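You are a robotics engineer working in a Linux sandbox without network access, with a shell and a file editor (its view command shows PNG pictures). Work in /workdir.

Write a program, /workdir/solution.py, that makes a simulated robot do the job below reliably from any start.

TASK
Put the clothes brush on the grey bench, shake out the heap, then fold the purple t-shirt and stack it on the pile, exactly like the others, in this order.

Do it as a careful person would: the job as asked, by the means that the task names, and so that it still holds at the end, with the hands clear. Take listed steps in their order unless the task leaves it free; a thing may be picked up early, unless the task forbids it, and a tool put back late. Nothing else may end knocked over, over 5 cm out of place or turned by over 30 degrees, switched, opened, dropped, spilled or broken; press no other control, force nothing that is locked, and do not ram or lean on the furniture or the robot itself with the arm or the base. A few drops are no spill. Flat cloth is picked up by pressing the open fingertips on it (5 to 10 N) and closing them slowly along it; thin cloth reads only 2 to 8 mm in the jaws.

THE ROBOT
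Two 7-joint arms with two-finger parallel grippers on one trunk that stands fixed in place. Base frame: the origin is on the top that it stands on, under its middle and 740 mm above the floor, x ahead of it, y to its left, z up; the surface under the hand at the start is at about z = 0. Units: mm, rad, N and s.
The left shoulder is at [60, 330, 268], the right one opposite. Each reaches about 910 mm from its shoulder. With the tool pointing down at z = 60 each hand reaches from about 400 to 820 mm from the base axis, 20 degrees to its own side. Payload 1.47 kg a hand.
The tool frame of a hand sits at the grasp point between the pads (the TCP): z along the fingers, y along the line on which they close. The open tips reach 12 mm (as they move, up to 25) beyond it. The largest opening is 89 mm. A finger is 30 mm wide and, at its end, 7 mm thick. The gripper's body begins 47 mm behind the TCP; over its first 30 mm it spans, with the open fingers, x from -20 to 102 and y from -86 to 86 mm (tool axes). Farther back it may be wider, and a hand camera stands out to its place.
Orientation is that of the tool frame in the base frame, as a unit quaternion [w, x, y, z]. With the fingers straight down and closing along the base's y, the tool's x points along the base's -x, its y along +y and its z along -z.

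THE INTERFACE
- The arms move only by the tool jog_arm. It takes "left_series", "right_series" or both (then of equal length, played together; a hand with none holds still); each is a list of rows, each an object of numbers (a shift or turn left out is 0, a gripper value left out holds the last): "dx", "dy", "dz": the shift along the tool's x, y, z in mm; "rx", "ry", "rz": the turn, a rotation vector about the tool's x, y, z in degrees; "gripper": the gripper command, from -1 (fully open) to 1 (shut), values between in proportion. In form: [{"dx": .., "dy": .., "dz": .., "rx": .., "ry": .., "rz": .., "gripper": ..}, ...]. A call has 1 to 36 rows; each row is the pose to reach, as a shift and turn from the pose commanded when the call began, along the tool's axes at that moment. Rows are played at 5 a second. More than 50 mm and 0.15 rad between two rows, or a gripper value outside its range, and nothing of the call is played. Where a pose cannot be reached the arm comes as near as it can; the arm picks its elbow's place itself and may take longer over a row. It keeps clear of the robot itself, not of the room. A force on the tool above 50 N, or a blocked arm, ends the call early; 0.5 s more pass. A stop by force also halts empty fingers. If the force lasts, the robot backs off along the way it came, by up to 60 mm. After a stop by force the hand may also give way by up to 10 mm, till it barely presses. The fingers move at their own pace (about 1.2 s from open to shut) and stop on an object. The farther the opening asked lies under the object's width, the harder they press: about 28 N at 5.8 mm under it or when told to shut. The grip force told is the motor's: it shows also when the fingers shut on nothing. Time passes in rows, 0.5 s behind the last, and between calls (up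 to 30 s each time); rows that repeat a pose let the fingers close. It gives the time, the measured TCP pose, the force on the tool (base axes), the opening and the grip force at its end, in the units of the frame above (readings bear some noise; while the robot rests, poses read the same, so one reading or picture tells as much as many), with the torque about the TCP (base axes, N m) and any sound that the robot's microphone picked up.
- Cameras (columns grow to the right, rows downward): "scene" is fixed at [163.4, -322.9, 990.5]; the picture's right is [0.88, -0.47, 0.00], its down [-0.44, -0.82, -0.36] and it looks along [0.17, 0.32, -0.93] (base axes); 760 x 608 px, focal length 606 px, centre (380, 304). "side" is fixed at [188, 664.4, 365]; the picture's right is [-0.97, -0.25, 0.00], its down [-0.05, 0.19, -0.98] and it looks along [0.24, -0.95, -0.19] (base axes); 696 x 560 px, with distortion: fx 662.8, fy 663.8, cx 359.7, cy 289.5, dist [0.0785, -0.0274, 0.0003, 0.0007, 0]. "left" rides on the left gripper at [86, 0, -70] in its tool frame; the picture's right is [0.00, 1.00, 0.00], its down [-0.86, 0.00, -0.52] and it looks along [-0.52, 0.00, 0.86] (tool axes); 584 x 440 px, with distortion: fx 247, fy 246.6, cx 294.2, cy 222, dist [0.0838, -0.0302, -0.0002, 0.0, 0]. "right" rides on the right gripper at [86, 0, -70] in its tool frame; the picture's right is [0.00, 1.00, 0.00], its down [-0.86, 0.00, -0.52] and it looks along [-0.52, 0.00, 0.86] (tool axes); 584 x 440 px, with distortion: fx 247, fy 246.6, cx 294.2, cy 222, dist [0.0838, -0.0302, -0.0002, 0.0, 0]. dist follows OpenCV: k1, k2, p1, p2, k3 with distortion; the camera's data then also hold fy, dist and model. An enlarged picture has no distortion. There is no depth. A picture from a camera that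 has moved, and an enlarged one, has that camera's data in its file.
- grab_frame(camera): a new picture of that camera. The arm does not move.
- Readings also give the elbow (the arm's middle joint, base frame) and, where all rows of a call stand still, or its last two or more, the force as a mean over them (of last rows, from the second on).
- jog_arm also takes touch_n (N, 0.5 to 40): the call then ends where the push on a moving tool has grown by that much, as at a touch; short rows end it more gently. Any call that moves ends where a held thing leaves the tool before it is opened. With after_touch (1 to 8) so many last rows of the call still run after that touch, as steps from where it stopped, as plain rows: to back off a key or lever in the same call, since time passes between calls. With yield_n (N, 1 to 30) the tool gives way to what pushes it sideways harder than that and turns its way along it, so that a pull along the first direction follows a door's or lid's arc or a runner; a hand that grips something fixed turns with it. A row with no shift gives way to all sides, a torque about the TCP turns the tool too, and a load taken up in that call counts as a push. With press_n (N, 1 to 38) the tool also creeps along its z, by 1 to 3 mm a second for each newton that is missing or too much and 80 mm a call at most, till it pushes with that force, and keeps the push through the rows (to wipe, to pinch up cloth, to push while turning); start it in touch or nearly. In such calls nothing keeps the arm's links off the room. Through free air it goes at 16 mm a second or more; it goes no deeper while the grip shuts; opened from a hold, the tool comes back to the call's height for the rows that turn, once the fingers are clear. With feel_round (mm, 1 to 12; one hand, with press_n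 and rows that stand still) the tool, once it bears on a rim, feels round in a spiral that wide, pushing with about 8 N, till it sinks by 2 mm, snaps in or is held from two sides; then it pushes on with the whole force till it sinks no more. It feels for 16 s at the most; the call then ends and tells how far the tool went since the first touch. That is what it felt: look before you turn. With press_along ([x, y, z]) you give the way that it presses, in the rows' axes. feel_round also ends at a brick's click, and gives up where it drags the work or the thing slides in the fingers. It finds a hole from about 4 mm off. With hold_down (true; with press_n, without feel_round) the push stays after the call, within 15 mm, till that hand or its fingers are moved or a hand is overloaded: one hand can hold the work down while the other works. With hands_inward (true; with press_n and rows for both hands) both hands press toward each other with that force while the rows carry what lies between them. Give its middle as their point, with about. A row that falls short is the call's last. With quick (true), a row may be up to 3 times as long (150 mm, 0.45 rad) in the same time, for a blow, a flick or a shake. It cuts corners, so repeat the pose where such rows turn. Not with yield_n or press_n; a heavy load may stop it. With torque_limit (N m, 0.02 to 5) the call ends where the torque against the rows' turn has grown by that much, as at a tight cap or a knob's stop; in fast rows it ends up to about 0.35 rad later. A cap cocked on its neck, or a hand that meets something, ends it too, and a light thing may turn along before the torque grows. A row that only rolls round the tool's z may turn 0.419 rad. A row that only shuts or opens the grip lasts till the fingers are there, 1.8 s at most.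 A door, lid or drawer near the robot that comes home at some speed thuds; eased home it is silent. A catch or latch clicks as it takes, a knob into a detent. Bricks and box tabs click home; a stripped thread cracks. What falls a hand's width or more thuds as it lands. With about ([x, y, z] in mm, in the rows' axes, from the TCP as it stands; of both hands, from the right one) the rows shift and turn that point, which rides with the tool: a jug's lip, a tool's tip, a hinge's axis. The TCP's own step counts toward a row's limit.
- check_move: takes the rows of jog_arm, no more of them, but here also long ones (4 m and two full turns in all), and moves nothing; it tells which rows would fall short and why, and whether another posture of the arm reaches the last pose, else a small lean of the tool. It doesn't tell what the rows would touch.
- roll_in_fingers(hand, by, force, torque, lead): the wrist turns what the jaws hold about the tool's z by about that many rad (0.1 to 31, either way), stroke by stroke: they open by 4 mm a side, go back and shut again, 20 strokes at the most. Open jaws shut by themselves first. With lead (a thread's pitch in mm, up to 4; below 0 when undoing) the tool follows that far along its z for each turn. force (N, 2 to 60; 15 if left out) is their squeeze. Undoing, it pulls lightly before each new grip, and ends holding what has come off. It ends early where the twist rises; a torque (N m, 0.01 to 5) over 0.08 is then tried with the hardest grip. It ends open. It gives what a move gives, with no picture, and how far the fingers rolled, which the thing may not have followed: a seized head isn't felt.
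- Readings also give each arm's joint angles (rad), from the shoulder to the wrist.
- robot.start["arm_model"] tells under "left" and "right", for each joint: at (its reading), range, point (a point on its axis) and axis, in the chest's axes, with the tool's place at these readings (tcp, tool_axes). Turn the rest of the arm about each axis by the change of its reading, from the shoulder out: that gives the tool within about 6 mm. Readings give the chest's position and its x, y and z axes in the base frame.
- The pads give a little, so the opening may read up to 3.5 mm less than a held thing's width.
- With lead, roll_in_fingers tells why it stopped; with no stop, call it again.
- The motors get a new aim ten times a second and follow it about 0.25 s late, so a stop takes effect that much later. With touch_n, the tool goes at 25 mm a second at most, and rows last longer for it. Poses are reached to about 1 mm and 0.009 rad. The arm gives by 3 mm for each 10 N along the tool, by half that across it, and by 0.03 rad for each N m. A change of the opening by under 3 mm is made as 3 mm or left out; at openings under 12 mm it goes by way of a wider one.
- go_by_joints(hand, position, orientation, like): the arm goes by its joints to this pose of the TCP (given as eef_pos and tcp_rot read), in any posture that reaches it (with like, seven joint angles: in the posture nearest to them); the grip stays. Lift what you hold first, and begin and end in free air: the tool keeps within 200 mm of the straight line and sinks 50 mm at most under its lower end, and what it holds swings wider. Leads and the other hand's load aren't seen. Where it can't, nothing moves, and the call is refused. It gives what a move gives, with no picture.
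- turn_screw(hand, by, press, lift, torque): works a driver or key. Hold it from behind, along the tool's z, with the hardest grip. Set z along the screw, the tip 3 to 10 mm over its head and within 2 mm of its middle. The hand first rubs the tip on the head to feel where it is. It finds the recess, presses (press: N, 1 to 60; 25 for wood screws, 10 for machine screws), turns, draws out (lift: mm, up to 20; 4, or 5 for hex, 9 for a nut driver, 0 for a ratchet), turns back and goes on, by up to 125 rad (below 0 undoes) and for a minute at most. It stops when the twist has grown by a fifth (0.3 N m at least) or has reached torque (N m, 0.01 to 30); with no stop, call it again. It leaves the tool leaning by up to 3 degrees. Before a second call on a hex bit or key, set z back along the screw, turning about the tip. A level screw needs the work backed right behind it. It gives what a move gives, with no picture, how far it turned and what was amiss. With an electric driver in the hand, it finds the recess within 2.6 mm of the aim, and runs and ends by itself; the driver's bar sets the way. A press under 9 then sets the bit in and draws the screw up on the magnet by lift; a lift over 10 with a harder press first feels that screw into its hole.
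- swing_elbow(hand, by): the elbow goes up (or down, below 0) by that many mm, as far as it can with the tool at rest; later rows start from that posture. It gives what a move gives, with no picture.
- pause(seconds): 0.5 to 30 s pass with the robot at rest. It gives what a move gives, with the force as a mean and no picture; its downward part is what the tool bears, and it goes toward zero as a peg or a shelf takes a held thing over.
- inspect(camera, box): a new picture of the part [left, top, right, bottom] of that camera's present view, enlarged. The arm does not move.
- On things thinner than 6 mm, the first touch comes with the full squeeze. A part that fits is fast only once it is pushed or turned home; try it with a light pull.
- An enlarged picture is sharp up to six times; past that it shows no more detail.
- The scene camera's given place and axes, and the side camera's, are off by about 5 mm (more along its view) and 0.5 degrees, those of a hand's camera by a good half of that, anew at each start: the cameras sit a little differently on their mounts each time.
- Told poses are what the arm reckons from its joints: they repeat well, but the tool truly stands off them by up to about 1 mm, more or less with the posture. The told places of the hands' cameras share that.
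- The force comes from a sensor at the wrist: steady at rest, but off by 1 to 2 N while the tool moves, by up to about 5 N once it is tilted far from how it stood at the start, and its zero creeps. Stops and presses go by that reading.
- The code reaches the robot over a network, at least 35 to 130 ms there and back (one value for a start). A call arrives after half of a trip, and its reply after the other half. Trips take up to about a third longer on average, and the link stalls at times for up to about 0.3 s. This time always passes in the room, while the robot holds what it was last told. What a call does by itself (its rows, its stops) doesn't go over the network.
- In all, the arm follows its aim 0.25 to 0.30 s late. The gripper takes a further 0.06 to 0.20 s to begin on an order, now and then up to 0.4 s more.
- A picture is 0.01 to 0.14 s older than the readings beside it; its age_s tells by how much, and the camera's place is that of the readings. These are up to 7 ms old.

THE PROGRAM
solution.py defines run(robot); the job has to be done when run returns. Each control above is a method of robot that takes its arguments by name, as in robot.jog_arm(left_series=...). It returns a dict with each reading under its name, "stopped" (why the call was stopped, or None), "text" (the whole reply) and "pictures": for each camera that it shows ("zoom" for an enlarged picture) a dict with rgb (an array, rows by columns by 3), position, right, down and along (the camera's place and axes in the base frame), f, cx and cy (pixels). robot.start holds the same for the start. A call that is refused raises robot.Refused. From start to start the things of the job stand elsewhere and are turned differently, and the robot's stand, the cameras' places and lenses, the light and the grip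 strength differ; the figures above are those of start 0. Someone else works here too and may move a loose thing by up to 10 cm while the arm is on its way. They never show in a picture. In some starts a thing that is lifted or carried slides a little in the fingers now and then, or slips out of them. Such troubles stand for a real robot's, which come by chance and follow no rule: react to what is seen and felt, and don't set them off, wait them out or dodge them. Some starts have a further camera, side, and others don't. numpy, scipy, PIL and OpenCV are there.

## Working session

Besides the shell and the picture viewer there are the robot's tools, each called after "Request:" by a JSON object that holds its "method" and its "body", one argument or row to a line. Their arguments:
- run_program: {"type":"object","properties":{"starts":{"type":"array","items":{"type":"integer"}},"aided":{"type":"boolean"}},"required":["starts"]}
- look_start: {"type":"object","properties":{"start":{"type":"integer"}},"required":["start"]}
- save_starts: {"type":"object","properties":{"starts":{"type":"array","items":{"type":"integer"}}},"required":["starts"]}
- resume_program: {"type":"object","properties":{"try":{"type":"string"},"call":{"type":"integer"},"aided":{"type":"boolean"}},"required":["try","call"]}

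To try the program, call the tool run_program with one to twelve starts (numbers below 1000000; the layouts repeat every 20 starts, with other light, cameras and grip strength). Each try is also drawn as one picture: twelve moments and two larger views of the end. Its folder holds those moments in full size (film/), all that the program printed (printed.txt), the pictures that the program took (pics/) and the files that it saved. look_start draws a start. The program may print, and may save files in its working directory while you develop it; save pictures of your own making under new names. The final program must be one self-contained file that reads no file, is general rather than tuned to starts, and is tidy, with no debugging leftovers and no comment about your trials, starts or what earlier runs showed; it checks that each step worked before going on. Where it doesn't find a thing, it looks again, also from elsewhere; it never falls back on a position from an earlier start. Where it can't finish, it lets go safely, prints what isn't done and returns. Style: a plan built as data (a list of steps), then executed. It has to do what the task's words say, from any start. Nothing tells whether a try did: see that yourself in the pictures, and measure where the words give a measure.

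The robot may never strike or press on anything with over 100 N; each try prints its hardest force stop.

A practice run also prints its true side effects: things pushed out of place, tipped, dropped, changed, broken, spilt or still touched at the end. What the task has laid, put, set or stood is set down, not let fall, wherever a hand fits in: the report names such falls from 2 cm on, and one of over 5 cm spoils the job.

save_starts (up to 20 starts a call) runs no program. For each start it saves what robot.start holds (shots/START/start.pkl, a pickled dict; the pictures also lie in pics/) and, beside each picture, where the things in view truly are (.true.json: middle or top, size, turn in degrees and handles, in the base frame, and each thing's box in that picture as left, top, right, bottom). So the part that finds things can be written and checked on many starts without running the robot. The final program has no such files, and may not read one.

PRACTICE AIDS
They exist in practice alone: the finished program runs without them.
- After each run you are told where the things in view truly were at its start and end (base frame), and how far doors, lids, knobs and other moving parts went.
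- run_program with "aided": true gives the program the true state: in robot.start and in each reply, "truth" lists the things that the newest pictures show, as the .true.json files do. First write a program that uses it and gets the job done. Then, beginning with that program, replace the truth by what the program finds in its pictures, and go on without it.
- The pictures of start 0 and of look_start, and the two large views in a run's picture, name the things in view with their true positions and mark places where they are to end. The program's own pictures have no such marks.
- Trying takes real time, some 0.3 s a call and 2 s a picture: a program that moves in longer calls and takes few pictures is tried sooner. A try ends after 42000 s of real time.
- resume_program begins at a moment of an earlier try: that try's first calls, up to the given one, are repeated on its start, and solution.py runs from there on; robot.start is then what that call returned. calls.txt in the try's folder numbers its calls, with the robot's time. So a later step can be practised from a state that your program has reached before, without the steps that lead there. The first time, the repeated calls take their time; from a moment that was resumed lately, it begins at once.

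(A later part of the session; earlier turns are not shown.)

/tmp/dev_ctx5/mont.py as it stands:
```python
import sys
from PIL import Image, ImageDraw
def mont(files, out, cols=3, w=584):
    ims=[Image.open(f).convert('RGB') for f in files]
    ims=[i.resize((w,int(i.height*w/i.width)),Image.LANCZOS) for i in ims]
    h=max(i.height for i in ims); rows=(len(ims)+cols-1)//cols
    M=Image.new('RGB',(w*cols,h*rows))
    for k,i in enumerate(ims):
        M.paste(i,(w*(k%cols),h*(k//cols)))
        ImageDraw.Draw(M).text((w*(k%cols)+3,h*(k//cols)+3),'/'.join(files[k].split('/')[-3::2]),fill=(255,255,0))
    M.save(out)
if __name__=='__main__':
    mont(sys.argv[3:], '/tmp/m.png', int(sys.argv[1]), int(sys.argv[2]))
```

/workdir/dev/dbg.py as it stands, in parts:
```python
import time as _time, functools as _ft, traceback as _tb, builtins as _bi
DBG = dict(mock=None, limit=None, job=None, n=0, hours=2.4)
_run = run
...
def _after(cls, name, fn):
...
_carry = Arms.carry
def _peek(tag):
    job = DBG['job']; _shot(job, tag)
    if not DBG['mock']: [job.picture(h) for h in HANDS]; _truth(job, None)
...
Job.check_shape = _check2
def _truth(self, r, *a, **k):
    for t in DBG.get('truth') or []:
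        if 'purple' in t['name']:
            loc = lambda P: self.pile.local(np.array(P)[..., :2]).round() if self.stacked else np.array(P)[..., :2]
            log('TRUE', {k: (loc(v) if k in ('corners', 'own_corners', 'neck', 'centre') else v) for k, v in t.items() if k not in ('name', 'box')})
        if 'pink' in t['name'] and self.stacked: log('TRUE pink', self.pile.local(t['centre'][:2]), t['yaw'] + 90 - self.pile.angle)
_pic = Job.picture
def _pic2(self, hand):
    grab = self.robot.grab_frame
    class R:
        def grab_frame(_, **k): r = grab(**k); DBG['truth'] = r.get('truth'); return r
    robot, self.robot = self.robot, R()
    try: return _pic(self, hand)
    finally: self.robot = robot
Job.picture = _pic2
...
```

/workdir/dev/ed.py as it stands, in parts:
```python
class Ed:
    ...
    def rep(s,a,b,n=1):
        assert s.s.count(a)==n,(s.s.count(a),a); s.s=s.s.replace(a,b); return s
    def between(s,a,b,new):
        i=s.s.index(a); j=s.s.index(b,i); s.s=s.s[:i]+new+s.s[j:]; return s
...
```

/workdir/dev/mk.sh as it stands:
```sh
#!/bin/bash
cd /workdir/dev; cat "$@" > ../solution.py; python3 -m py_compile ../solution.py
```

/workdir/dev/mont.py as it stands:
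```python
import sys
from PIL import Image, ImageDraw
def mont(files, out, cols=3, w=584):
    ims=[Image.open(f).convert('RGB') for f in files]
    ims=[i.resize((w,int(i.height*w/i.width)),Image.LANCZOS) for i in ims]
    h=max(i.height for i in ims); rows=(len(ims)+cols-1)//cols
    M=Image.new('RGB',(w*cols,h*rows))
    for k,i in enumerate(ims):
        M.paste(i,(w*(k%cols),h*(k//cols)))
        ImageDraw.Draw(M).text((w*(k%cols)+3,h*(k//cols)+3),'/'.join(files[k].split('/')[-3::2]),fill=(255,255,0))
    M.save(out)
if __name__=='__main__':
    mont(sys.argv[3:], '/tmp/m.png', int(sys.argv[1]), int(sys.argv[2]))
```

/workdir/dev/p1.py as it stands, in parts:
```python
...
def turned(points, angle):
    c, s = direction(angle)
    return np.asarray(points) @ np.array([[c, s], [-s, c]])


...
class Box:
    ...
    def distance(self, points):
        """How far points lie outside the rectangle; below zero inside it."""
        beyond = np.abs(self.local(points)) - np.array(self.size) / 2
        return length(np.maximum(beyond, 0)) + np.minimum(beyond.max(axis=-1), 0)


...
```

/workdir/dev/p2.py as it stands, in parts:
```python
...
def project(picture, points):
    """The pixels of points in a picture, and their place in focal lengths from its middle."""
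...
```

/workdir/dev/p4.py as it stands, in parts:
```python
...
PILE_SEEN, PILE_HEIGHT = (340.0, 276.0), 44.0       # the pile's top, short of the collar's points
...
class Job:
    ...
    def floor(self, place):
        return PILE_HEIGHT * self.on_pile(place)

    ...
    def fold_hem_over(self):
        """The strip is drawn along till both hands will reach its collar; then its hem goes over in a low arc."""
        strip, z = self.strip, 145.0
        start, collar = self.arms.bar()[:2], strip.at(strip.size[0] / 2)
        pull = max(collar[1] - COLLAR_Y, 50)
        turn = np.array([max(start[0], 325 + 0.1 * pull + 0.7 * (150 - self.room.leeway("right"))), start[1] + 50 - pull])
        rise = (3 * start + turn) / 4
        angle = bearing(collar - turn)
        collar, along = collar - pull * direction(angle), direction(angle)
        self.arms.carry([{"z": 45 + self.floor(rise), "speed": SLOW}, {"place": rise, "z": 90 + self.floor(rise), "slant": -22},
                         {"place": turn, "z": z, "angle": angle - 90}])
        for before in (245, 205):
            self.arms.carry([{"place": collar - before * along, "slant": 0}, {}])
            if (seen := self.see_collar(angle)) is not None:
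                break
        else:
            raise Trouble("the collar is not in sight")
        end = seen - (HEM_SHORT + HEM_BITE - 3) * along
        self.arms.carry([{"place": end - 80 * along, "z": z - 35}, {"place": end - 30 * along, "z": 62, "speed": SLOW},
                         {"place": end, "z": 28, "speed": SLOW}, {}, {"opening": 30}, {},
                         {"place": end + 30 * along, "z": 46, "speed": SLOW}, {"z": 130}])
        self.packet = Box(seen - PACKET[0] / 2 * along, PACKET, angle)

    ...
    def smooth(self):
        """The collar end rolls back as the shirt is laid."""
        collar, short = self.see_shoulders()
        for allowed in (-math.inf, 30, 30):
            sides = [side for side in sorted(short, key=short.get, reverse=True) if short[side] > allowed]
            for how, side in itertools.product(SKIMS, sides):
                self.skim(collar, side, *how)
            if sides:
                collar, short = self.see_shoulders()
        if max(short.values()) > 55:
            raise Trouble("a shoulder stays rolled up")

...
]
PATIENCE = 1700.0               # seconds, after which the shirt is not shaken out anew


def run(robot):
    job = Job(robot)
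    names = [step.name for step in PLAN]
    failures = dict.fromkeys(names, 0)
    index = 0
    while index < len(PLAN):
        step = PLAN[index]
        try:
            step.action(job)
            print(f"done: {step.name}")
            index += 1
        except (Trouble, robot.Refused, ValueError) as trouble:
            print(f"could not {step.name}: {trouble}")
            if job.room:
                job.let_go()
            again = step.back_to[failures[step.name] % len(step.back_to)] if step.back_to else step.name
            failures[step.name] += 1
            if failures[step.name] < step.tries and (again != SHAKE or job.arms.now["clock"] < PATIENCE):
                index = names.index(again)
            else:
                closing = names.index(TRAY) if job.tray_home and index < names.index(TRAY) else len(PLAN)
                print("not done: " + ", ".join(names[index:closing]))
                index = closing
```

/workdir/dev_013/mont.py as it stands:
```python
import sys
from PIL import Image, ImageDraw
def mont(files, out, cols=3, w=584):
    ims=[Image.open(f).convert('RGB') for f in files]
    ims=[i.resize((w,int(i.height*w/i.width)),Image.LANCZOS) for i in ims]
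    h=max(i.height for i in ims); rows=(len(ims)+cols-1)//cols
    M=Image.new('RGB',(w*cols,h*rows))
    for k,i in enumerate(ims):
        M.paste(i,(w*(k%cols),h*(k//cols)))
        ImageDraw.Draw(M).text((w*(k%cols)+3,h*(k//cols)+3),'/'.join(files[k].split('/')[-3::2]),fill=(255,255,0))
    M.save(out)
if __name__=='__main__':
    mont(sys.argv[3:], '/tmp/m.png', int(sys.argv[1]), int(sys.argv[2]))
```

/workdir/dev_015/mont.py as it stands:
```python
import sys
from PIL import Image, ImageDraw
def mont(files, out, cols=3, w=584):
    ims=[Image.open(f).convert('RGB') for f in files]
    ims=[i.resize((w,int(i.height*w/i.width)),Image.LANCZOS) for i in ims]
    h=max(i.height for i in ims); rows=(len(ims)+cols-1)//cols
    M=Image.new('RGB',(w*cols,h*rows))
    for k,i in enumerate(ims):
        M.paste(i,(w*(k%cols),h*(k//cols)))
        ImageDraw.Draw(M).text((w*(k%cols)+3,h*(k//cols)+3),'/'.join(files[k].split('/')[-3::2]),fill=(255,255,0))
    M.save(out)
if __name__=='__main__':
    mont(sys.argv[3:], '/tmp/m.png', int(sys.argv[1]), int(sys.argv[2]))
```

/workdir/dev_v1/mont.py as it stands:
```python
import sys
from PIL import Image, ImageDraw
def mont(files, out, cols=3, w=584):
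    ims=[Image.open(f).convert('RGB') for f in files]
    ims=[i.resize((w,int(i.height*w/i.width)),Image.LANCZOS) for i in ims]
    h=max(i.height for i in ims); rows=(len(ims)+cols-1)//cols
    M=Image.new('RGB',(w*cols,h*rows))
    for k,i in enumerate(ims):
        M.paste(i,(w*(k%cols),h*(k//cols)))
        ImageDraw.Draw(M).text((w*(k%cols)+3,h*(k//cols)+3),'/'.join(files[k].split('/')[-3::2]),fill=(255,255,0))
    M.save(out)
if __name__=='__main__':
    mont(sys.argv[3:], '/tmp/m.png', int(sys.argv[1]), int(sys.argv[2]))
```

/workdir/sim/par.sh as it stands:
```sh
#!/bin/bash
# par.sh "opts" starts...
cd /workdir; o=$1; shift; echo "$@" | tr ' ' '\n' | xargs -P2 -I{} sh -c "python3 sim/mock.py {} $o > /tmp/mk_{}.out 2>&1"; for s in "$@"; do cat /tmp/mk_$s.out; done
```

View /tmp/m.png

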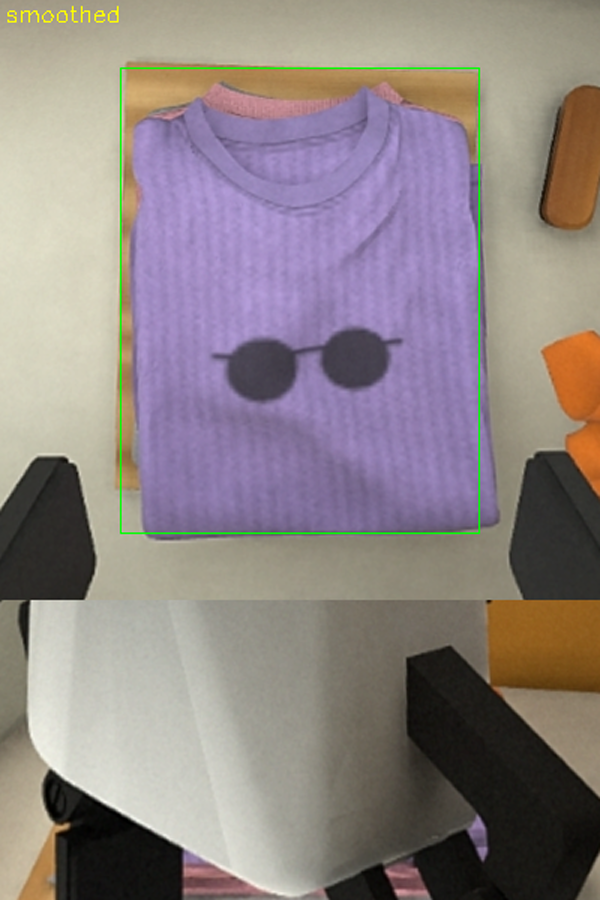

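```bash
cd /workdir/dev && cat > /tmp/e3.py <<'EOF'
from ed import Ed
with Ed('p4.py') as e:
    e.rep('(-math.inf, 30, 30)', '(-math.inf, 20, 25, 35)').rep('PATIENCE = 1700.0', 'PATIENCE = 1400.0')
with Ed('dbg.py') as e:
    e.between("def _peek(tag):", "def _truth(", "")
    e.rep("hours=2.4", "hours=3.6")
    e.rep("    try: return _pic(self, hand)\n", "    try: DBG['pic'] = _pic(self, hand); return DBG['pic']\n")
    e.rep("def run(robot):\n", '''def _onpile(job, r, ims=[]):
    p = DBG['pic']; t = np.linspace(240, -240, 400); A, B = np.meshgrid(t, t, indexing='ij'); P = job.pile.middle + turned(np.dstack([A, B]), job.pile.angle)
    im = cv2.remap(p['rgb'], *project(p, np.dstack([P, np.full_like(A, 58)])), cv2.INTER_CUBIC).astype('f4'); im = np.clip(im * 215 / np.percentile(im, 97), 0, 255).astype('u1')[..., ::-1].copy()
    cv2.rectangle(im, (82, 49), (318, 351), (0, 255, 0), 1); ims.append(im); cv2.imwrite('seq.png', np.hstack(ims))
_after(Job, 'see_shoulders', _onpile)
def run(robot):
''')
EOF
PYTHONPATH=. python /tmp/e3.py; cd ..; bash dev/mk.sh p1.py p2.py p3.py p4.py dbg.py; python -m pyflakes solution.py 2>/dev/null | head; timeout 560 sim/par.sh "lim=150" 4 2 2>&1 | tail -20 | cut -c1-400; rm -rf dev_026; mkdir dev_026; cp dev/p?.py dev/dbg.py dev_026/; df -h /workdir | tail -1
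```

```text
4 [] FAIL edges [289, 317, 229, 657] neck [330.0, 224.0] z 1..43 tray 166 awake 152s t 378 pics 40 swings 41 75s {'ARM-bulge R@shake out': (-8, 314), 'ARM-low R@shake out': (-10, 368), 'ARM-bulge R@spread th': (-19, 198), 'ARM-low L@shake out': (-3, 368)}
    could not spread the shirt: no corners of the shirt can be made out that would bring its hem to the right
    could not spread the shirt: no corners of the shirt can be made out that would bring its hem to the right
    limit
2 [] FAIL edges [92, 552, 40, 682] neck [150.0, 811.0] z 1..307 tray 967 awake 151s t 371 pics 34 swings 36 71s {'ARM-low L@shake out': (-41, 206)}
    could not spread the shirt: no corners of the shirt can be made out that would bring its hem to the right
    could not spread the shirt: no corners of the shirt can be made out that would bring its hem to the right
    limit
/dev/vda        252G  2.5G   79G   4% /
```

```bash
cd /workdir; grep -hE 'FIT|true held|> pinch|> shake' /tmp/mk/4/log.txt /tmp/mk/2/log.txt | cut -c1-220; timeout 500 sim/par.sh "lim=170 pair=4" 2 5 2>&1 | tail -20 | cut -c1-400
```

```text
  93.0 > pinch ({left: ([347.4, 222.3], -57.3)}) {top: 10.0}
 102.7 > shake_and_trail (740, 160, 140) 
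 134.6 > pinch ({left: ([378.4, 520.5], 114.4)}) {top: 10.0}
 141.6 > shake_and_trail (840, 300, 0) 
 162.7 > pinch ({right: ([316.5, 352.6], 86.6)}) {top: 8}
 194.3 FIT 9 46.1 held [[555.8, 46.6], [26.7, -25.4]] up False ends None ((shoulder, 1), (shoulder, -1), (sleeve, 1), (sleeve, -1))
 194.3    true held [[624.4, -14.2], [27.1, 3.8]]
 205.5 > pinch ({left: ([401.1, 367.2], 4.2)}) 
 211.7 > shake_and_trail (840, 300, 0) 
 231.9 > pinch ({right: ([321.4, 362.2], 75.8)}) {top: 8}
 265.1 FIT 14 -225.9 held [[-5.4, 96.3], [543.9, -54.6]] up False ends None ((shoulder, -1))
 265.1    true held [[162.3, -329.7], [497.5, 224.1]]
 276.3 > pinch ({left: ([490.8, 561.4], -36.0)}) 
 283.1 > shake_and_trail (840, 300, 0) 
 319.7 > pinch ({left: ([256.2, 489.9], 40.7)}) {top: 10.0}
 326.1 > shake_and_trail (840, 300, 0) 
 346.3 > pinch ({right: ([352.7, 308.0], 78.4)}) {top: 8}
  93.3 > pinch ({left: ([278.1, 33.7], -93.8)}) {top: 10.0}
 100.1 > shake_and_trail (740, 160, 140) 
 126.8 > pinch ({left: ([262.7, 86.0], -122.9)}) {top: 10.0}
 134.0 > shake_and_trail (840, 300, 0) 
 163.4 > pinch ({left: ([341.6, 52.8], -83.0)}) {top: 10.0}
 170.0 > shake_and_trail (840, 300, 0) 
 184.2 > pinch ({right: ([290.7, -12.8], 94.1)}) {top: 8}
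 210.4 FIT 10 264.3 held [[183.8, -197.5], [571.9, 259.0]] up False ends None ((hem, 1), (shoulder, 1))
 210.4    true held [[149.3, -313.4], [513.6, 197.8]]
 210.4 > pinch ({left: ([413.5, 137.9], -23.6), right: ([655.0, -175.0], 113.9)}) 
 244.7 FIT 12 -212.6 held [[360.3, -260.6], [192.2, 182.0]] up False ends None ((shoulder, 1), (shoulder, -1))
 244.7    true held [[215.9, 7.7], [553.9, 193.0]]
 256.1 > pinch ({left: ([276.2, -129.8], -51.5)}) 
 263.3 > shake_and_trail (840, 300, 0) 
 285.2 > pinch ({right: ([289.0, -7.4], 92.2)}) {top: 8}
 322.6 FIT 17 435.7 held [[422.6, 204.0], [152.3, -324.2]] up False ends None ((shoulder, 1), (shoulder, -1), (sleeve, -1))
 322.6    true held [[483.9, 189.3], [172.4, -330.7]]
 333.8 > pinch ({left: ([675.0, -160.0], -60.2)}) 
 341.6 > shake_and_trail (840, 300, 0) 
 363.6 > pinch ({right: ([255.2, -56.6], 95.2)}) {top: 8}
2 ['619.2, 278.4', '618.6, 279.4'] FAIL edges [125, 403, 200, 795] neck [242.0, 878.0] z 1..24 tray 3 awake 1s t 138 pics 14 swings 12 7s {}
    could not check the folded sides: the folded shirt measures 619 by 279 mm
    not done: check the folded sides, take the hem, fold the hem over, check the folded shirt, take the folded shirt, stack it on the pile, smooth the shoulders, check the pile
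5 ['664.9, 279.8', '664.9, 279.5', '356.1, 313.8', '664.5, 279.9', '665.3, 279.3', '354.1, 311.2', '664.7, 280.0', '664.9, 279.5', '355.1, 310.4', '664.8, 279.8', '664.7, 279.3', '353.2, 314.6', '665.0, 279.6', '665.3, 279.6', '354.8, 313.1', '665.0, 279.8', '664.9, 279.6', '357.9, 309.5'] FAIL edges [101, 153, 50, 245] neck [114.0, 340.0] z 1..77 tray 2 awake 101s t 532 pics 76 swings 53 63s {'AR
    could not check the folded shirt: the folded shirt measures 356 by 314 mm
    could not check the folded shirt: the folded shirt measures 354 by 311 mm
    could not check the folded shirt: the folded shirt measures 355 by 310 mm
    could not check the folded shirt: the folded shirt measures 353 by 315 mm
    could not check the folded shirt: the folded shirt measures 355 by 313 mm
    could not check the folded shirt: the folded shirt measures 358 by 310 mm
    not done: check the folded shirt, take the folded shirt, stack it on the pile, smooth the shoulders, check the pile
```

```bash
cd /workdir; echo "Job.floor = lambda s,p: 0" > /tmp/x0.py; EXTRA=/tmp/x0.py timeout 280 sim/par.sh "lim=50 pair=4 until=5" 11 5 4 9 2>&1 | grep edges | cut -c1-150; timeout 280 sim/par.sh "lim=50 pair=4 until=5" 11 5 4 9 2>&1 | grep edges | cut -c1-150;  timeout 280 sim/par.sh "lim=50 pair=4 until=5" 0 8 3 14 2>&1 | grep edges | cut -c1-150
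```

```text
11 ['662.7, 278.0', '662.2, 277.8', '354.1, 319.9', '662.9, 277.8', '662.3, 278.1', '376.0, 431.5', '662.6, 277.6', '662.3, 277.3'] FAIL edges [54, 34
5 ['664.9, 279.8', '664.9, 279.5', '356.1, 313.8', '664.5, 279.9', '665.3, 279.3', '354.1, 311.2', '664.7, 280.0', '664.9, 279.5'] FAIL edges [102, 15
4 ['661.7, 279.8', '661.7, 279.6', '344.2, 314.8', '661.7, 279.4', '661.6, 279.5', '345.5, 314.4', '661.7, 279.5', '661.7, 279.4', '344.5, 316.1', '66
9 ['671.3, 281.0', '671.1, 280.5', '370.2, 342.7', '671.3, 280.7', '671.2, 280.7'] FAIL edges [43, 130, 112, 219] neck [71.0, 336.0] z 1..63 tray 166 
11 ['662.7, 278.0', '662.2, 277.8', '355.4, 319.8', '662.9, 277.8', '662.3, 278.1', '354.8, 311.0', '662.9, 277.9', '662.3, 277.3'] FAIL edges [53, 30
5 ['664.9, 279.8', '664.9, 279.5', '356.1, 313.8', '664.5, 279.9', '665.3, 279.3', '354.1, 311.2', '664.7, 280.0', '664.9, 279.5'] FAIL edges [102, 15
4 ['661.7, 279.8', '661.7, 279.6', '343.1, 314.7', '661.7, 279.4', '661.6, 279.5', '346.6, 313.6', '661.7, 279.5', '661.7, 279.4'] FAIL edges [74, 162
9 ['671.3, 281.0', '671.1, 280.5', '368.6, 340.6', '671.3, 280.7', '671.2, 280.7'] FAIL edges [45, 115, 85, 224] neck [72.0, 340.0] z 1..139 tray 166 
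0 ['652.8, 283.2', '652.1, 283.6', '360.6, 329.2', '652.0, 282.6', '651.9, 283.1', '652.5, 283.2', '652.0, 283.1'] FAIL edges [47, 442, -28, 822] neck
8 ['669.9, 281.3', '670.0, 281.6', '344.5, 324.0', '669.6, 281.2', '669.9, 281.3', '342.1, 322.3', '669.4, 281.4', '669.8, 281.5', '342.0, 324.0', '66
3 ['665.5, 280.4', '665.4, 280.7', '665.4, 280.2', '665.3, 280.4'] FAIL edges [-12, 423, 33, 541] neck [67.0, 651.0] z 1..155 tray 979 awake 52s t 208
14 ['650.2, 280.8', '650.1, 279.9', '650.1, 280.7', '649.5, 280.7'] FAIL edges [77, 417, 123, 783] neck [208.0, 892.0] z -1..35 tray 907 awake 50s t 1
```

```bash
cd /workdir; cat /tmp/mk_3.out /tmp/mk_14.out /tmp/mk_0.out| cut -c1-150; grep -m1 -B22 '!!!!!' /tmp/mk/14/log.txt | cut -c1-200
```

```text
3 ['665.5, 280.4', '665.4, 280.7', '665.4, 280.2', '665.3, 280.4'] FAIL edges [-12, 423, 33, 541] neck [67.0, 651.0] z 1..155 tray 979 awake 52s t 208
    could not fold the hem over: the collar is not in sight
    limit
14 ['650.2, 280.8', '650.1, 279.9', '650.1, 280.7', '649.5, 280.7'] FAIL edges [77, 417, 123, 783] neck [208.0, 892.0] z -1..35 tray 907 awake 50s t 1
    could not fold the hem over: the collar is not in sight
    limit
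0 ['652.8, 283.2', '652.1, 283.6', '360.6, 329.2', '652.0, 282.6', '651.9, 283.1', '652.5, 283.2', '652.0, 283.1'] FAIL edges [47, 442, -28, 822] neck
    could not check the folded shirt: the folded shirt measures 361 by 329 mm
    could not fold the hem over: the collar is not in sight
    limit
  95.0 > within_sides (Box([353.6, 115.0], (650.1, 279.9), 89.8), -240.1, 30) 
  95.0 < within_sides {left: -107.4, right: 107.4}
  95.0 > scoop ({left: [459.8, -169.5]}, 89.8, 58.0, 7, 9) 
  97.5   jog 8 {quick: True}  | l [460, -198, 135, 0, 0] gap 58.0 g0.0 F[0.0, 0.0, 0.0] e[253, 150, 406] q[0.6, 0.9, 0.7, -0.6, 1.2]
  98.8   jog 3 {}  | l [460, -198, 9, 0, 0] gap 58.0 g0.0 F[0.0, 0.0, 0.0] e[271, 144, 367] q[0.6, 1.1, 0.6, -0.6, 1.2]
 101.9   jog 6 {press_n: 6}  | l [460, -198, 4, 0, 0] gap 58.0 g0.0 F[0.0, 0.0, 0.0] e[271, 143, 364] q[0.6, 1.1, 0.6, -0.6, 1.2]
 104.6   jog 10 {touch_n: 22}  | l [460, -174, 9, 0, 0] gap 5.8 g28.0 F[-0.1, -0.2, 0.1] e[273, 152, 377] q[0.6, 1.0, 0.6, -0.6, 1.2]
 105.8   jog 3 {}  | l [460, -174, 22, 0, 0] gap 5.8 g28.0 F[-0.1, 0.0, 0.0] e[291, 231, 427] q[0.3, 0.9, 0.8, -0.6, 1.2]
 106.8 > scoop ({right: [245.0, -169.5]}, 89.8, 58.0, 7, 9) 
 108.2   jog 4 {quick: True}  | r [245, -198, 135, 0, 0] gap 58.0 g0.0 F[0.0, 0.0, 0.0] e[-86, -354, 526] q[0.2, -0.7, 0.2, 0.3, 0.2]
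 109.5   jog 3 {}  | r [245, -198, 12, 0, 0] gap 58.0 g0.0 F[0.0, 0.0, 0.0] e[27, -326, 564] q[0.3, -0.3, 0.2, 0.4, 0.1]
 112.6   jog 6 {press_n: 6}  | r [245, -198, 6, 0, 0] gap 58.0 g0.0 F[0.0, 0.0, 0.0] e[38, -323, 565] q[0.3, -0.2, 0.2, 0.5, 0.1]
 115.3   jog 10 {touch_n: 22}  | r [245, -174, 10, 0, 0] gap 4.8 g28.0 F[-0.0, -0.3, 0.2] e[41, -323, 565] q[0.3, -0.2, 0.2, 0.6, 0.1]
 116.7   jog 4 {}  | r [245, -174, 22, 0, 0] gap 4.8 g28.0 F[-0.0, 0.0, 0.1] e[7, -311, 560] q[0.2, -0.3, 0.6, 0.1, 0.8]
 116.7 ===== fold the hem over real 0 min
 118.1   jog 4 {}  | l [460, -239, 108, 0, 0] gap 5.8 g28.0 F[-0.1, 0.1, -0.2] e[261, 212, 453] q[0.4, 0.8, 0.6, -0.3, 1.0] | r [245, -239, 108, 0, 0] gap 4.8 g28.0 F[0.1, 0.2, -0.2] e[-86, -342, 527]
 121.1 UNWIND right (0.8, -0.6, 0.0, 2.9, -0.3, 1.2, 0.9)
 122.4   jog 3 {}  | l [460, -304, 145, 0, 0] gap 5.8 g28.0 F[-0.1, 0.1, -0.2] e[257, 164, 418] q[0.6, 0.9, 0.6, -0.3, 1.1] | r [245, -304, 145, 0, 0] gap 4.8 g28.0 F[0.1, 0.2, -0.2] e[-84, -452, 498]
 124.6   jog 8 {}  | l [461, 15, 145, 0, 0] gap 5.8 g28.0 F[-0.1, -0.1, -0.1] e[170, 292, 542] q[0.0, 0.2, 0.7, -0.2, 0.8] | r [246, 15, 145, 0, 0] gap 4.8 g28.0 F[0.0, -0.0, -0.1] e[55, -328, 566] q[
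 124.6 > see_collar (89.8) 
 126.0   jog 2 {}  | l [461, 55, 145, 0, 0] gap 5.8 g28.0 F[-0.1, -0.1, -0.1] e[147, 301, 551] q[-0.0, 0.2, 0.6, -0.1, 0.7] | r [246, 55, 145, 0, 0] gap 4.8 g28.0 F[0.0, -0.0, -0.1] e[73, -298, 564] q
 126.0 > see_collar (89.8) 
 126.0 !!!!! fold the hem over Trouble('the collar is not in sight') 
```

```bash
cd /workdir; ls /tmp/mk/14/ | tr '\n' ' '; python dev/mont.py 4 400 /tmp/mk/14/d0[2-4].png /tmp/mk/3/d0[2-4].png runs/017_start74/d1[0-3].png; grep -h -B3 '< see_collar' runs/017_*/log.txt | grep -oE '^.*jog.*l \[[^]]*\] gap|< see_collar.*' | sed 's/.*| l//' | paste - - - | cut -c1-200
```

```text
X.npy d01.png d02.png d03.png d04.png d05.png d06.png d07.png d08.png d09.png d10.png end.png film.pkl film3.pkl log.txt printed.txt  [513, -333, 145, 1, 8] gap	 [510, 15, 144, 2, 0] gap	< see_collar [398.2, 291.2]
 [507, -334, 145, 2, 6] gap	 [502, 17, 144, 2, 0] gap	< see_collar [377.7, 276.6]
 [486, -325, 145, 0, 2] gap	 [479, 17, 145, 0, 0] gap	< see_collar [368.9, 283.0]
 [474, -317, 146, 5, 0] gap	 [459, 18, 144, 5, 0] gap	< see_collar [323.0, 276.6]
 [525, -328, 145, 0, 8] gap	 [520, 14, 145, 0, 0] gap	< see_collar [378.1, 295.9]
 [495, -318, 146, 2, 2] gap	 [485, 16, 146, 2, 0] gap	< see_collar [341.8, 284.7]
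 [495, -337, 147, 3, 6] gap	 [488, 16, 146, 3, 0] gap	< see_collar [349.0, 303.6]
 [496, -335, 145, 3, 4] gap	 [489, 15, 144, 2, 0] gap	< see_collar [379.5, 324.0]
 [490, -321, 146, 8, 0] gap	 [484, 16, 145, 8, 0] gap	< see_collar [380.2, 287.1]
 [489, -328, 144, 2, 2] gap	 [476, 20, 143, 2, 0] gap	< see_collar [354.7, 286.9]
 [520, -319, 145, 3, 6] gap	 [508, 19, 146, 3, 0] gap	< see_collar [364.4, 291.5]
```

View /tmp/m.png

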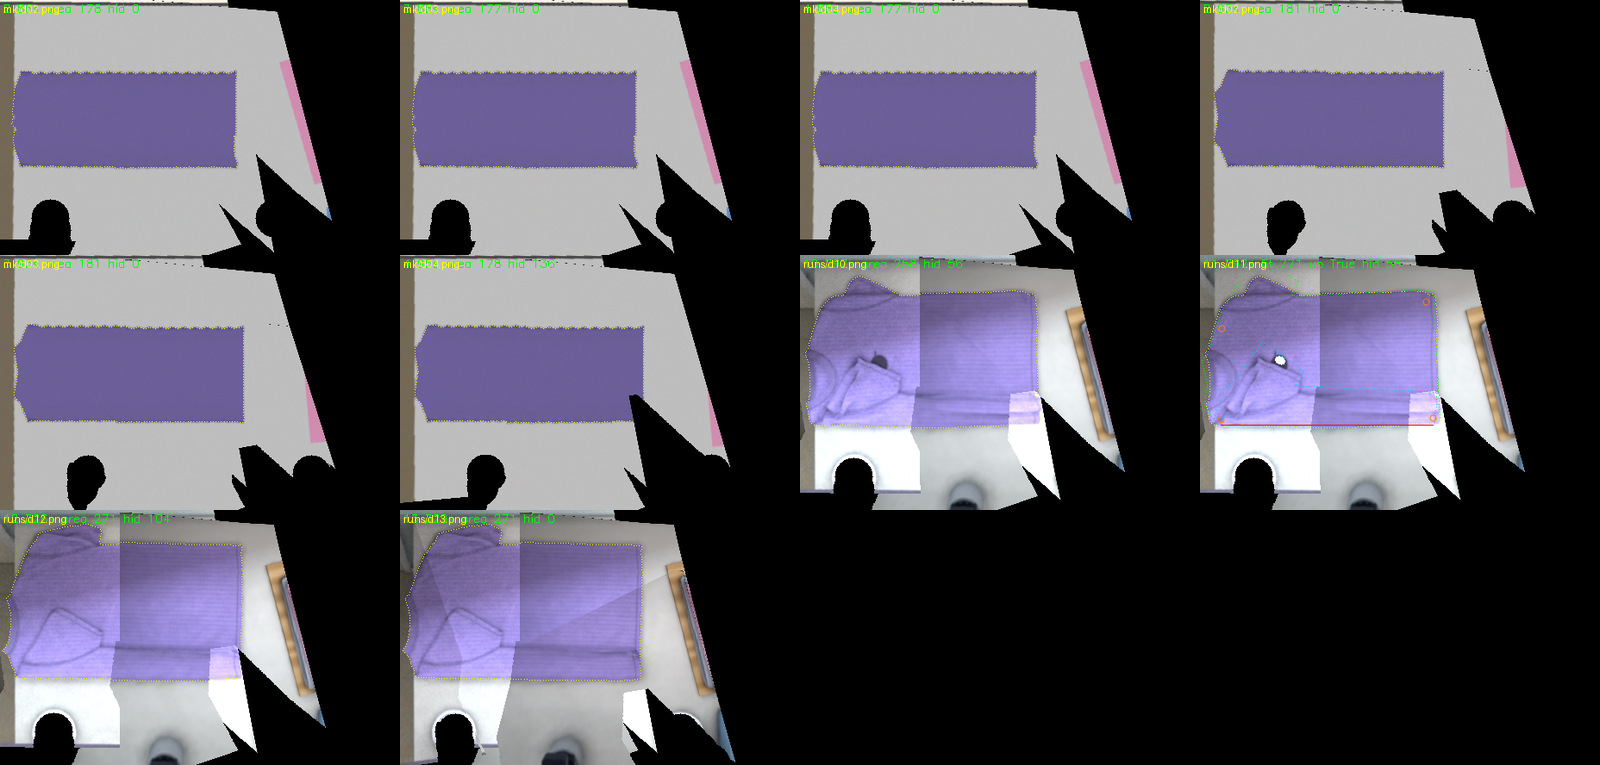

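```bash
cd /workdir/dev && cat > /tmp/e4.py <<'EOF'
from ed import Ed
with Ed('p4.py') as e:
    e.rep('''        rise = (3 * start + turn) / 4
''','''        rise = (3 * start + turn) / 4
        extra = PILE_HEIGHT * (self.pile.distance(rise) < 40)
''').rep('45 + self.floor(rise)', '45 + extra').rep('90 + self.floor(rise)', '90 + extra')
EOF
PYTHONPATH=. python /tmp/e4.py; cd ..; bash dev/mk.sh p1.py p2.py p3.py p4.py dbg.py; sim/dry.sh 5 4 | cut -c1-250; cp dev/p?.py dev/dbg.py dev_026/; python -c "import solution"; tail -12 solution.py | cut -c1-160
```

```text
5 t397 u36 {'ARM-bulge R@hem': (-21, 204), 'ARM-bulge R@stack': (-2, 276), 'ARM-low R@stack': (-10, 307), 'ARM-bulge R@put the t': (-12, 364)}
4 t394 u36 {'ARM-bulge R@hem': (-14, 198), 'ARM-bulge R@put the t': (-12, 362)}
Job.picture = _pic2
for _n in ('see_shirt', 'see_packet'): _after(Job, _n, _truth)
def _onpile(job, r, ims=[]):
    p = DBG['pic']; t = np.linspace(240, -240, 400); A, B = np.meshgrid(t, t, indexing='ij'); P = job.pile.middle + turned(np.dstack([A, B]), job.pile.angle)
    im = cv2.remap(p['rgb'], *project(p, np.dstack([P, np.full_like(A, 58)])), cv2.INTER_CUBIC).astype('f4'); im = np.clip(im * 215 / np.percentile(im, 97), 0, 
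    cv2.rectangle(im, (82, 49), (318, 351), (0, 255, 0), 1); ims.append(im); cv2.imwrite('seq.png', np.hstack(ims))
_after(Job, 'see_shoulders', _onpile)
def run(robot):
    DBG.update(log=open('log.txt', 'w'), n=0, t0=_time.time())
    if not DBG['mock']: DBG['limit'] = lambda: _time.time() - DBG['t0'] > DBG['hours'] * 3600 or DBG['job'].arms.now['clock'] > DBG.get('clock', 1e9)
    try: _run(robot)
    except _Limit: print('limit')
```

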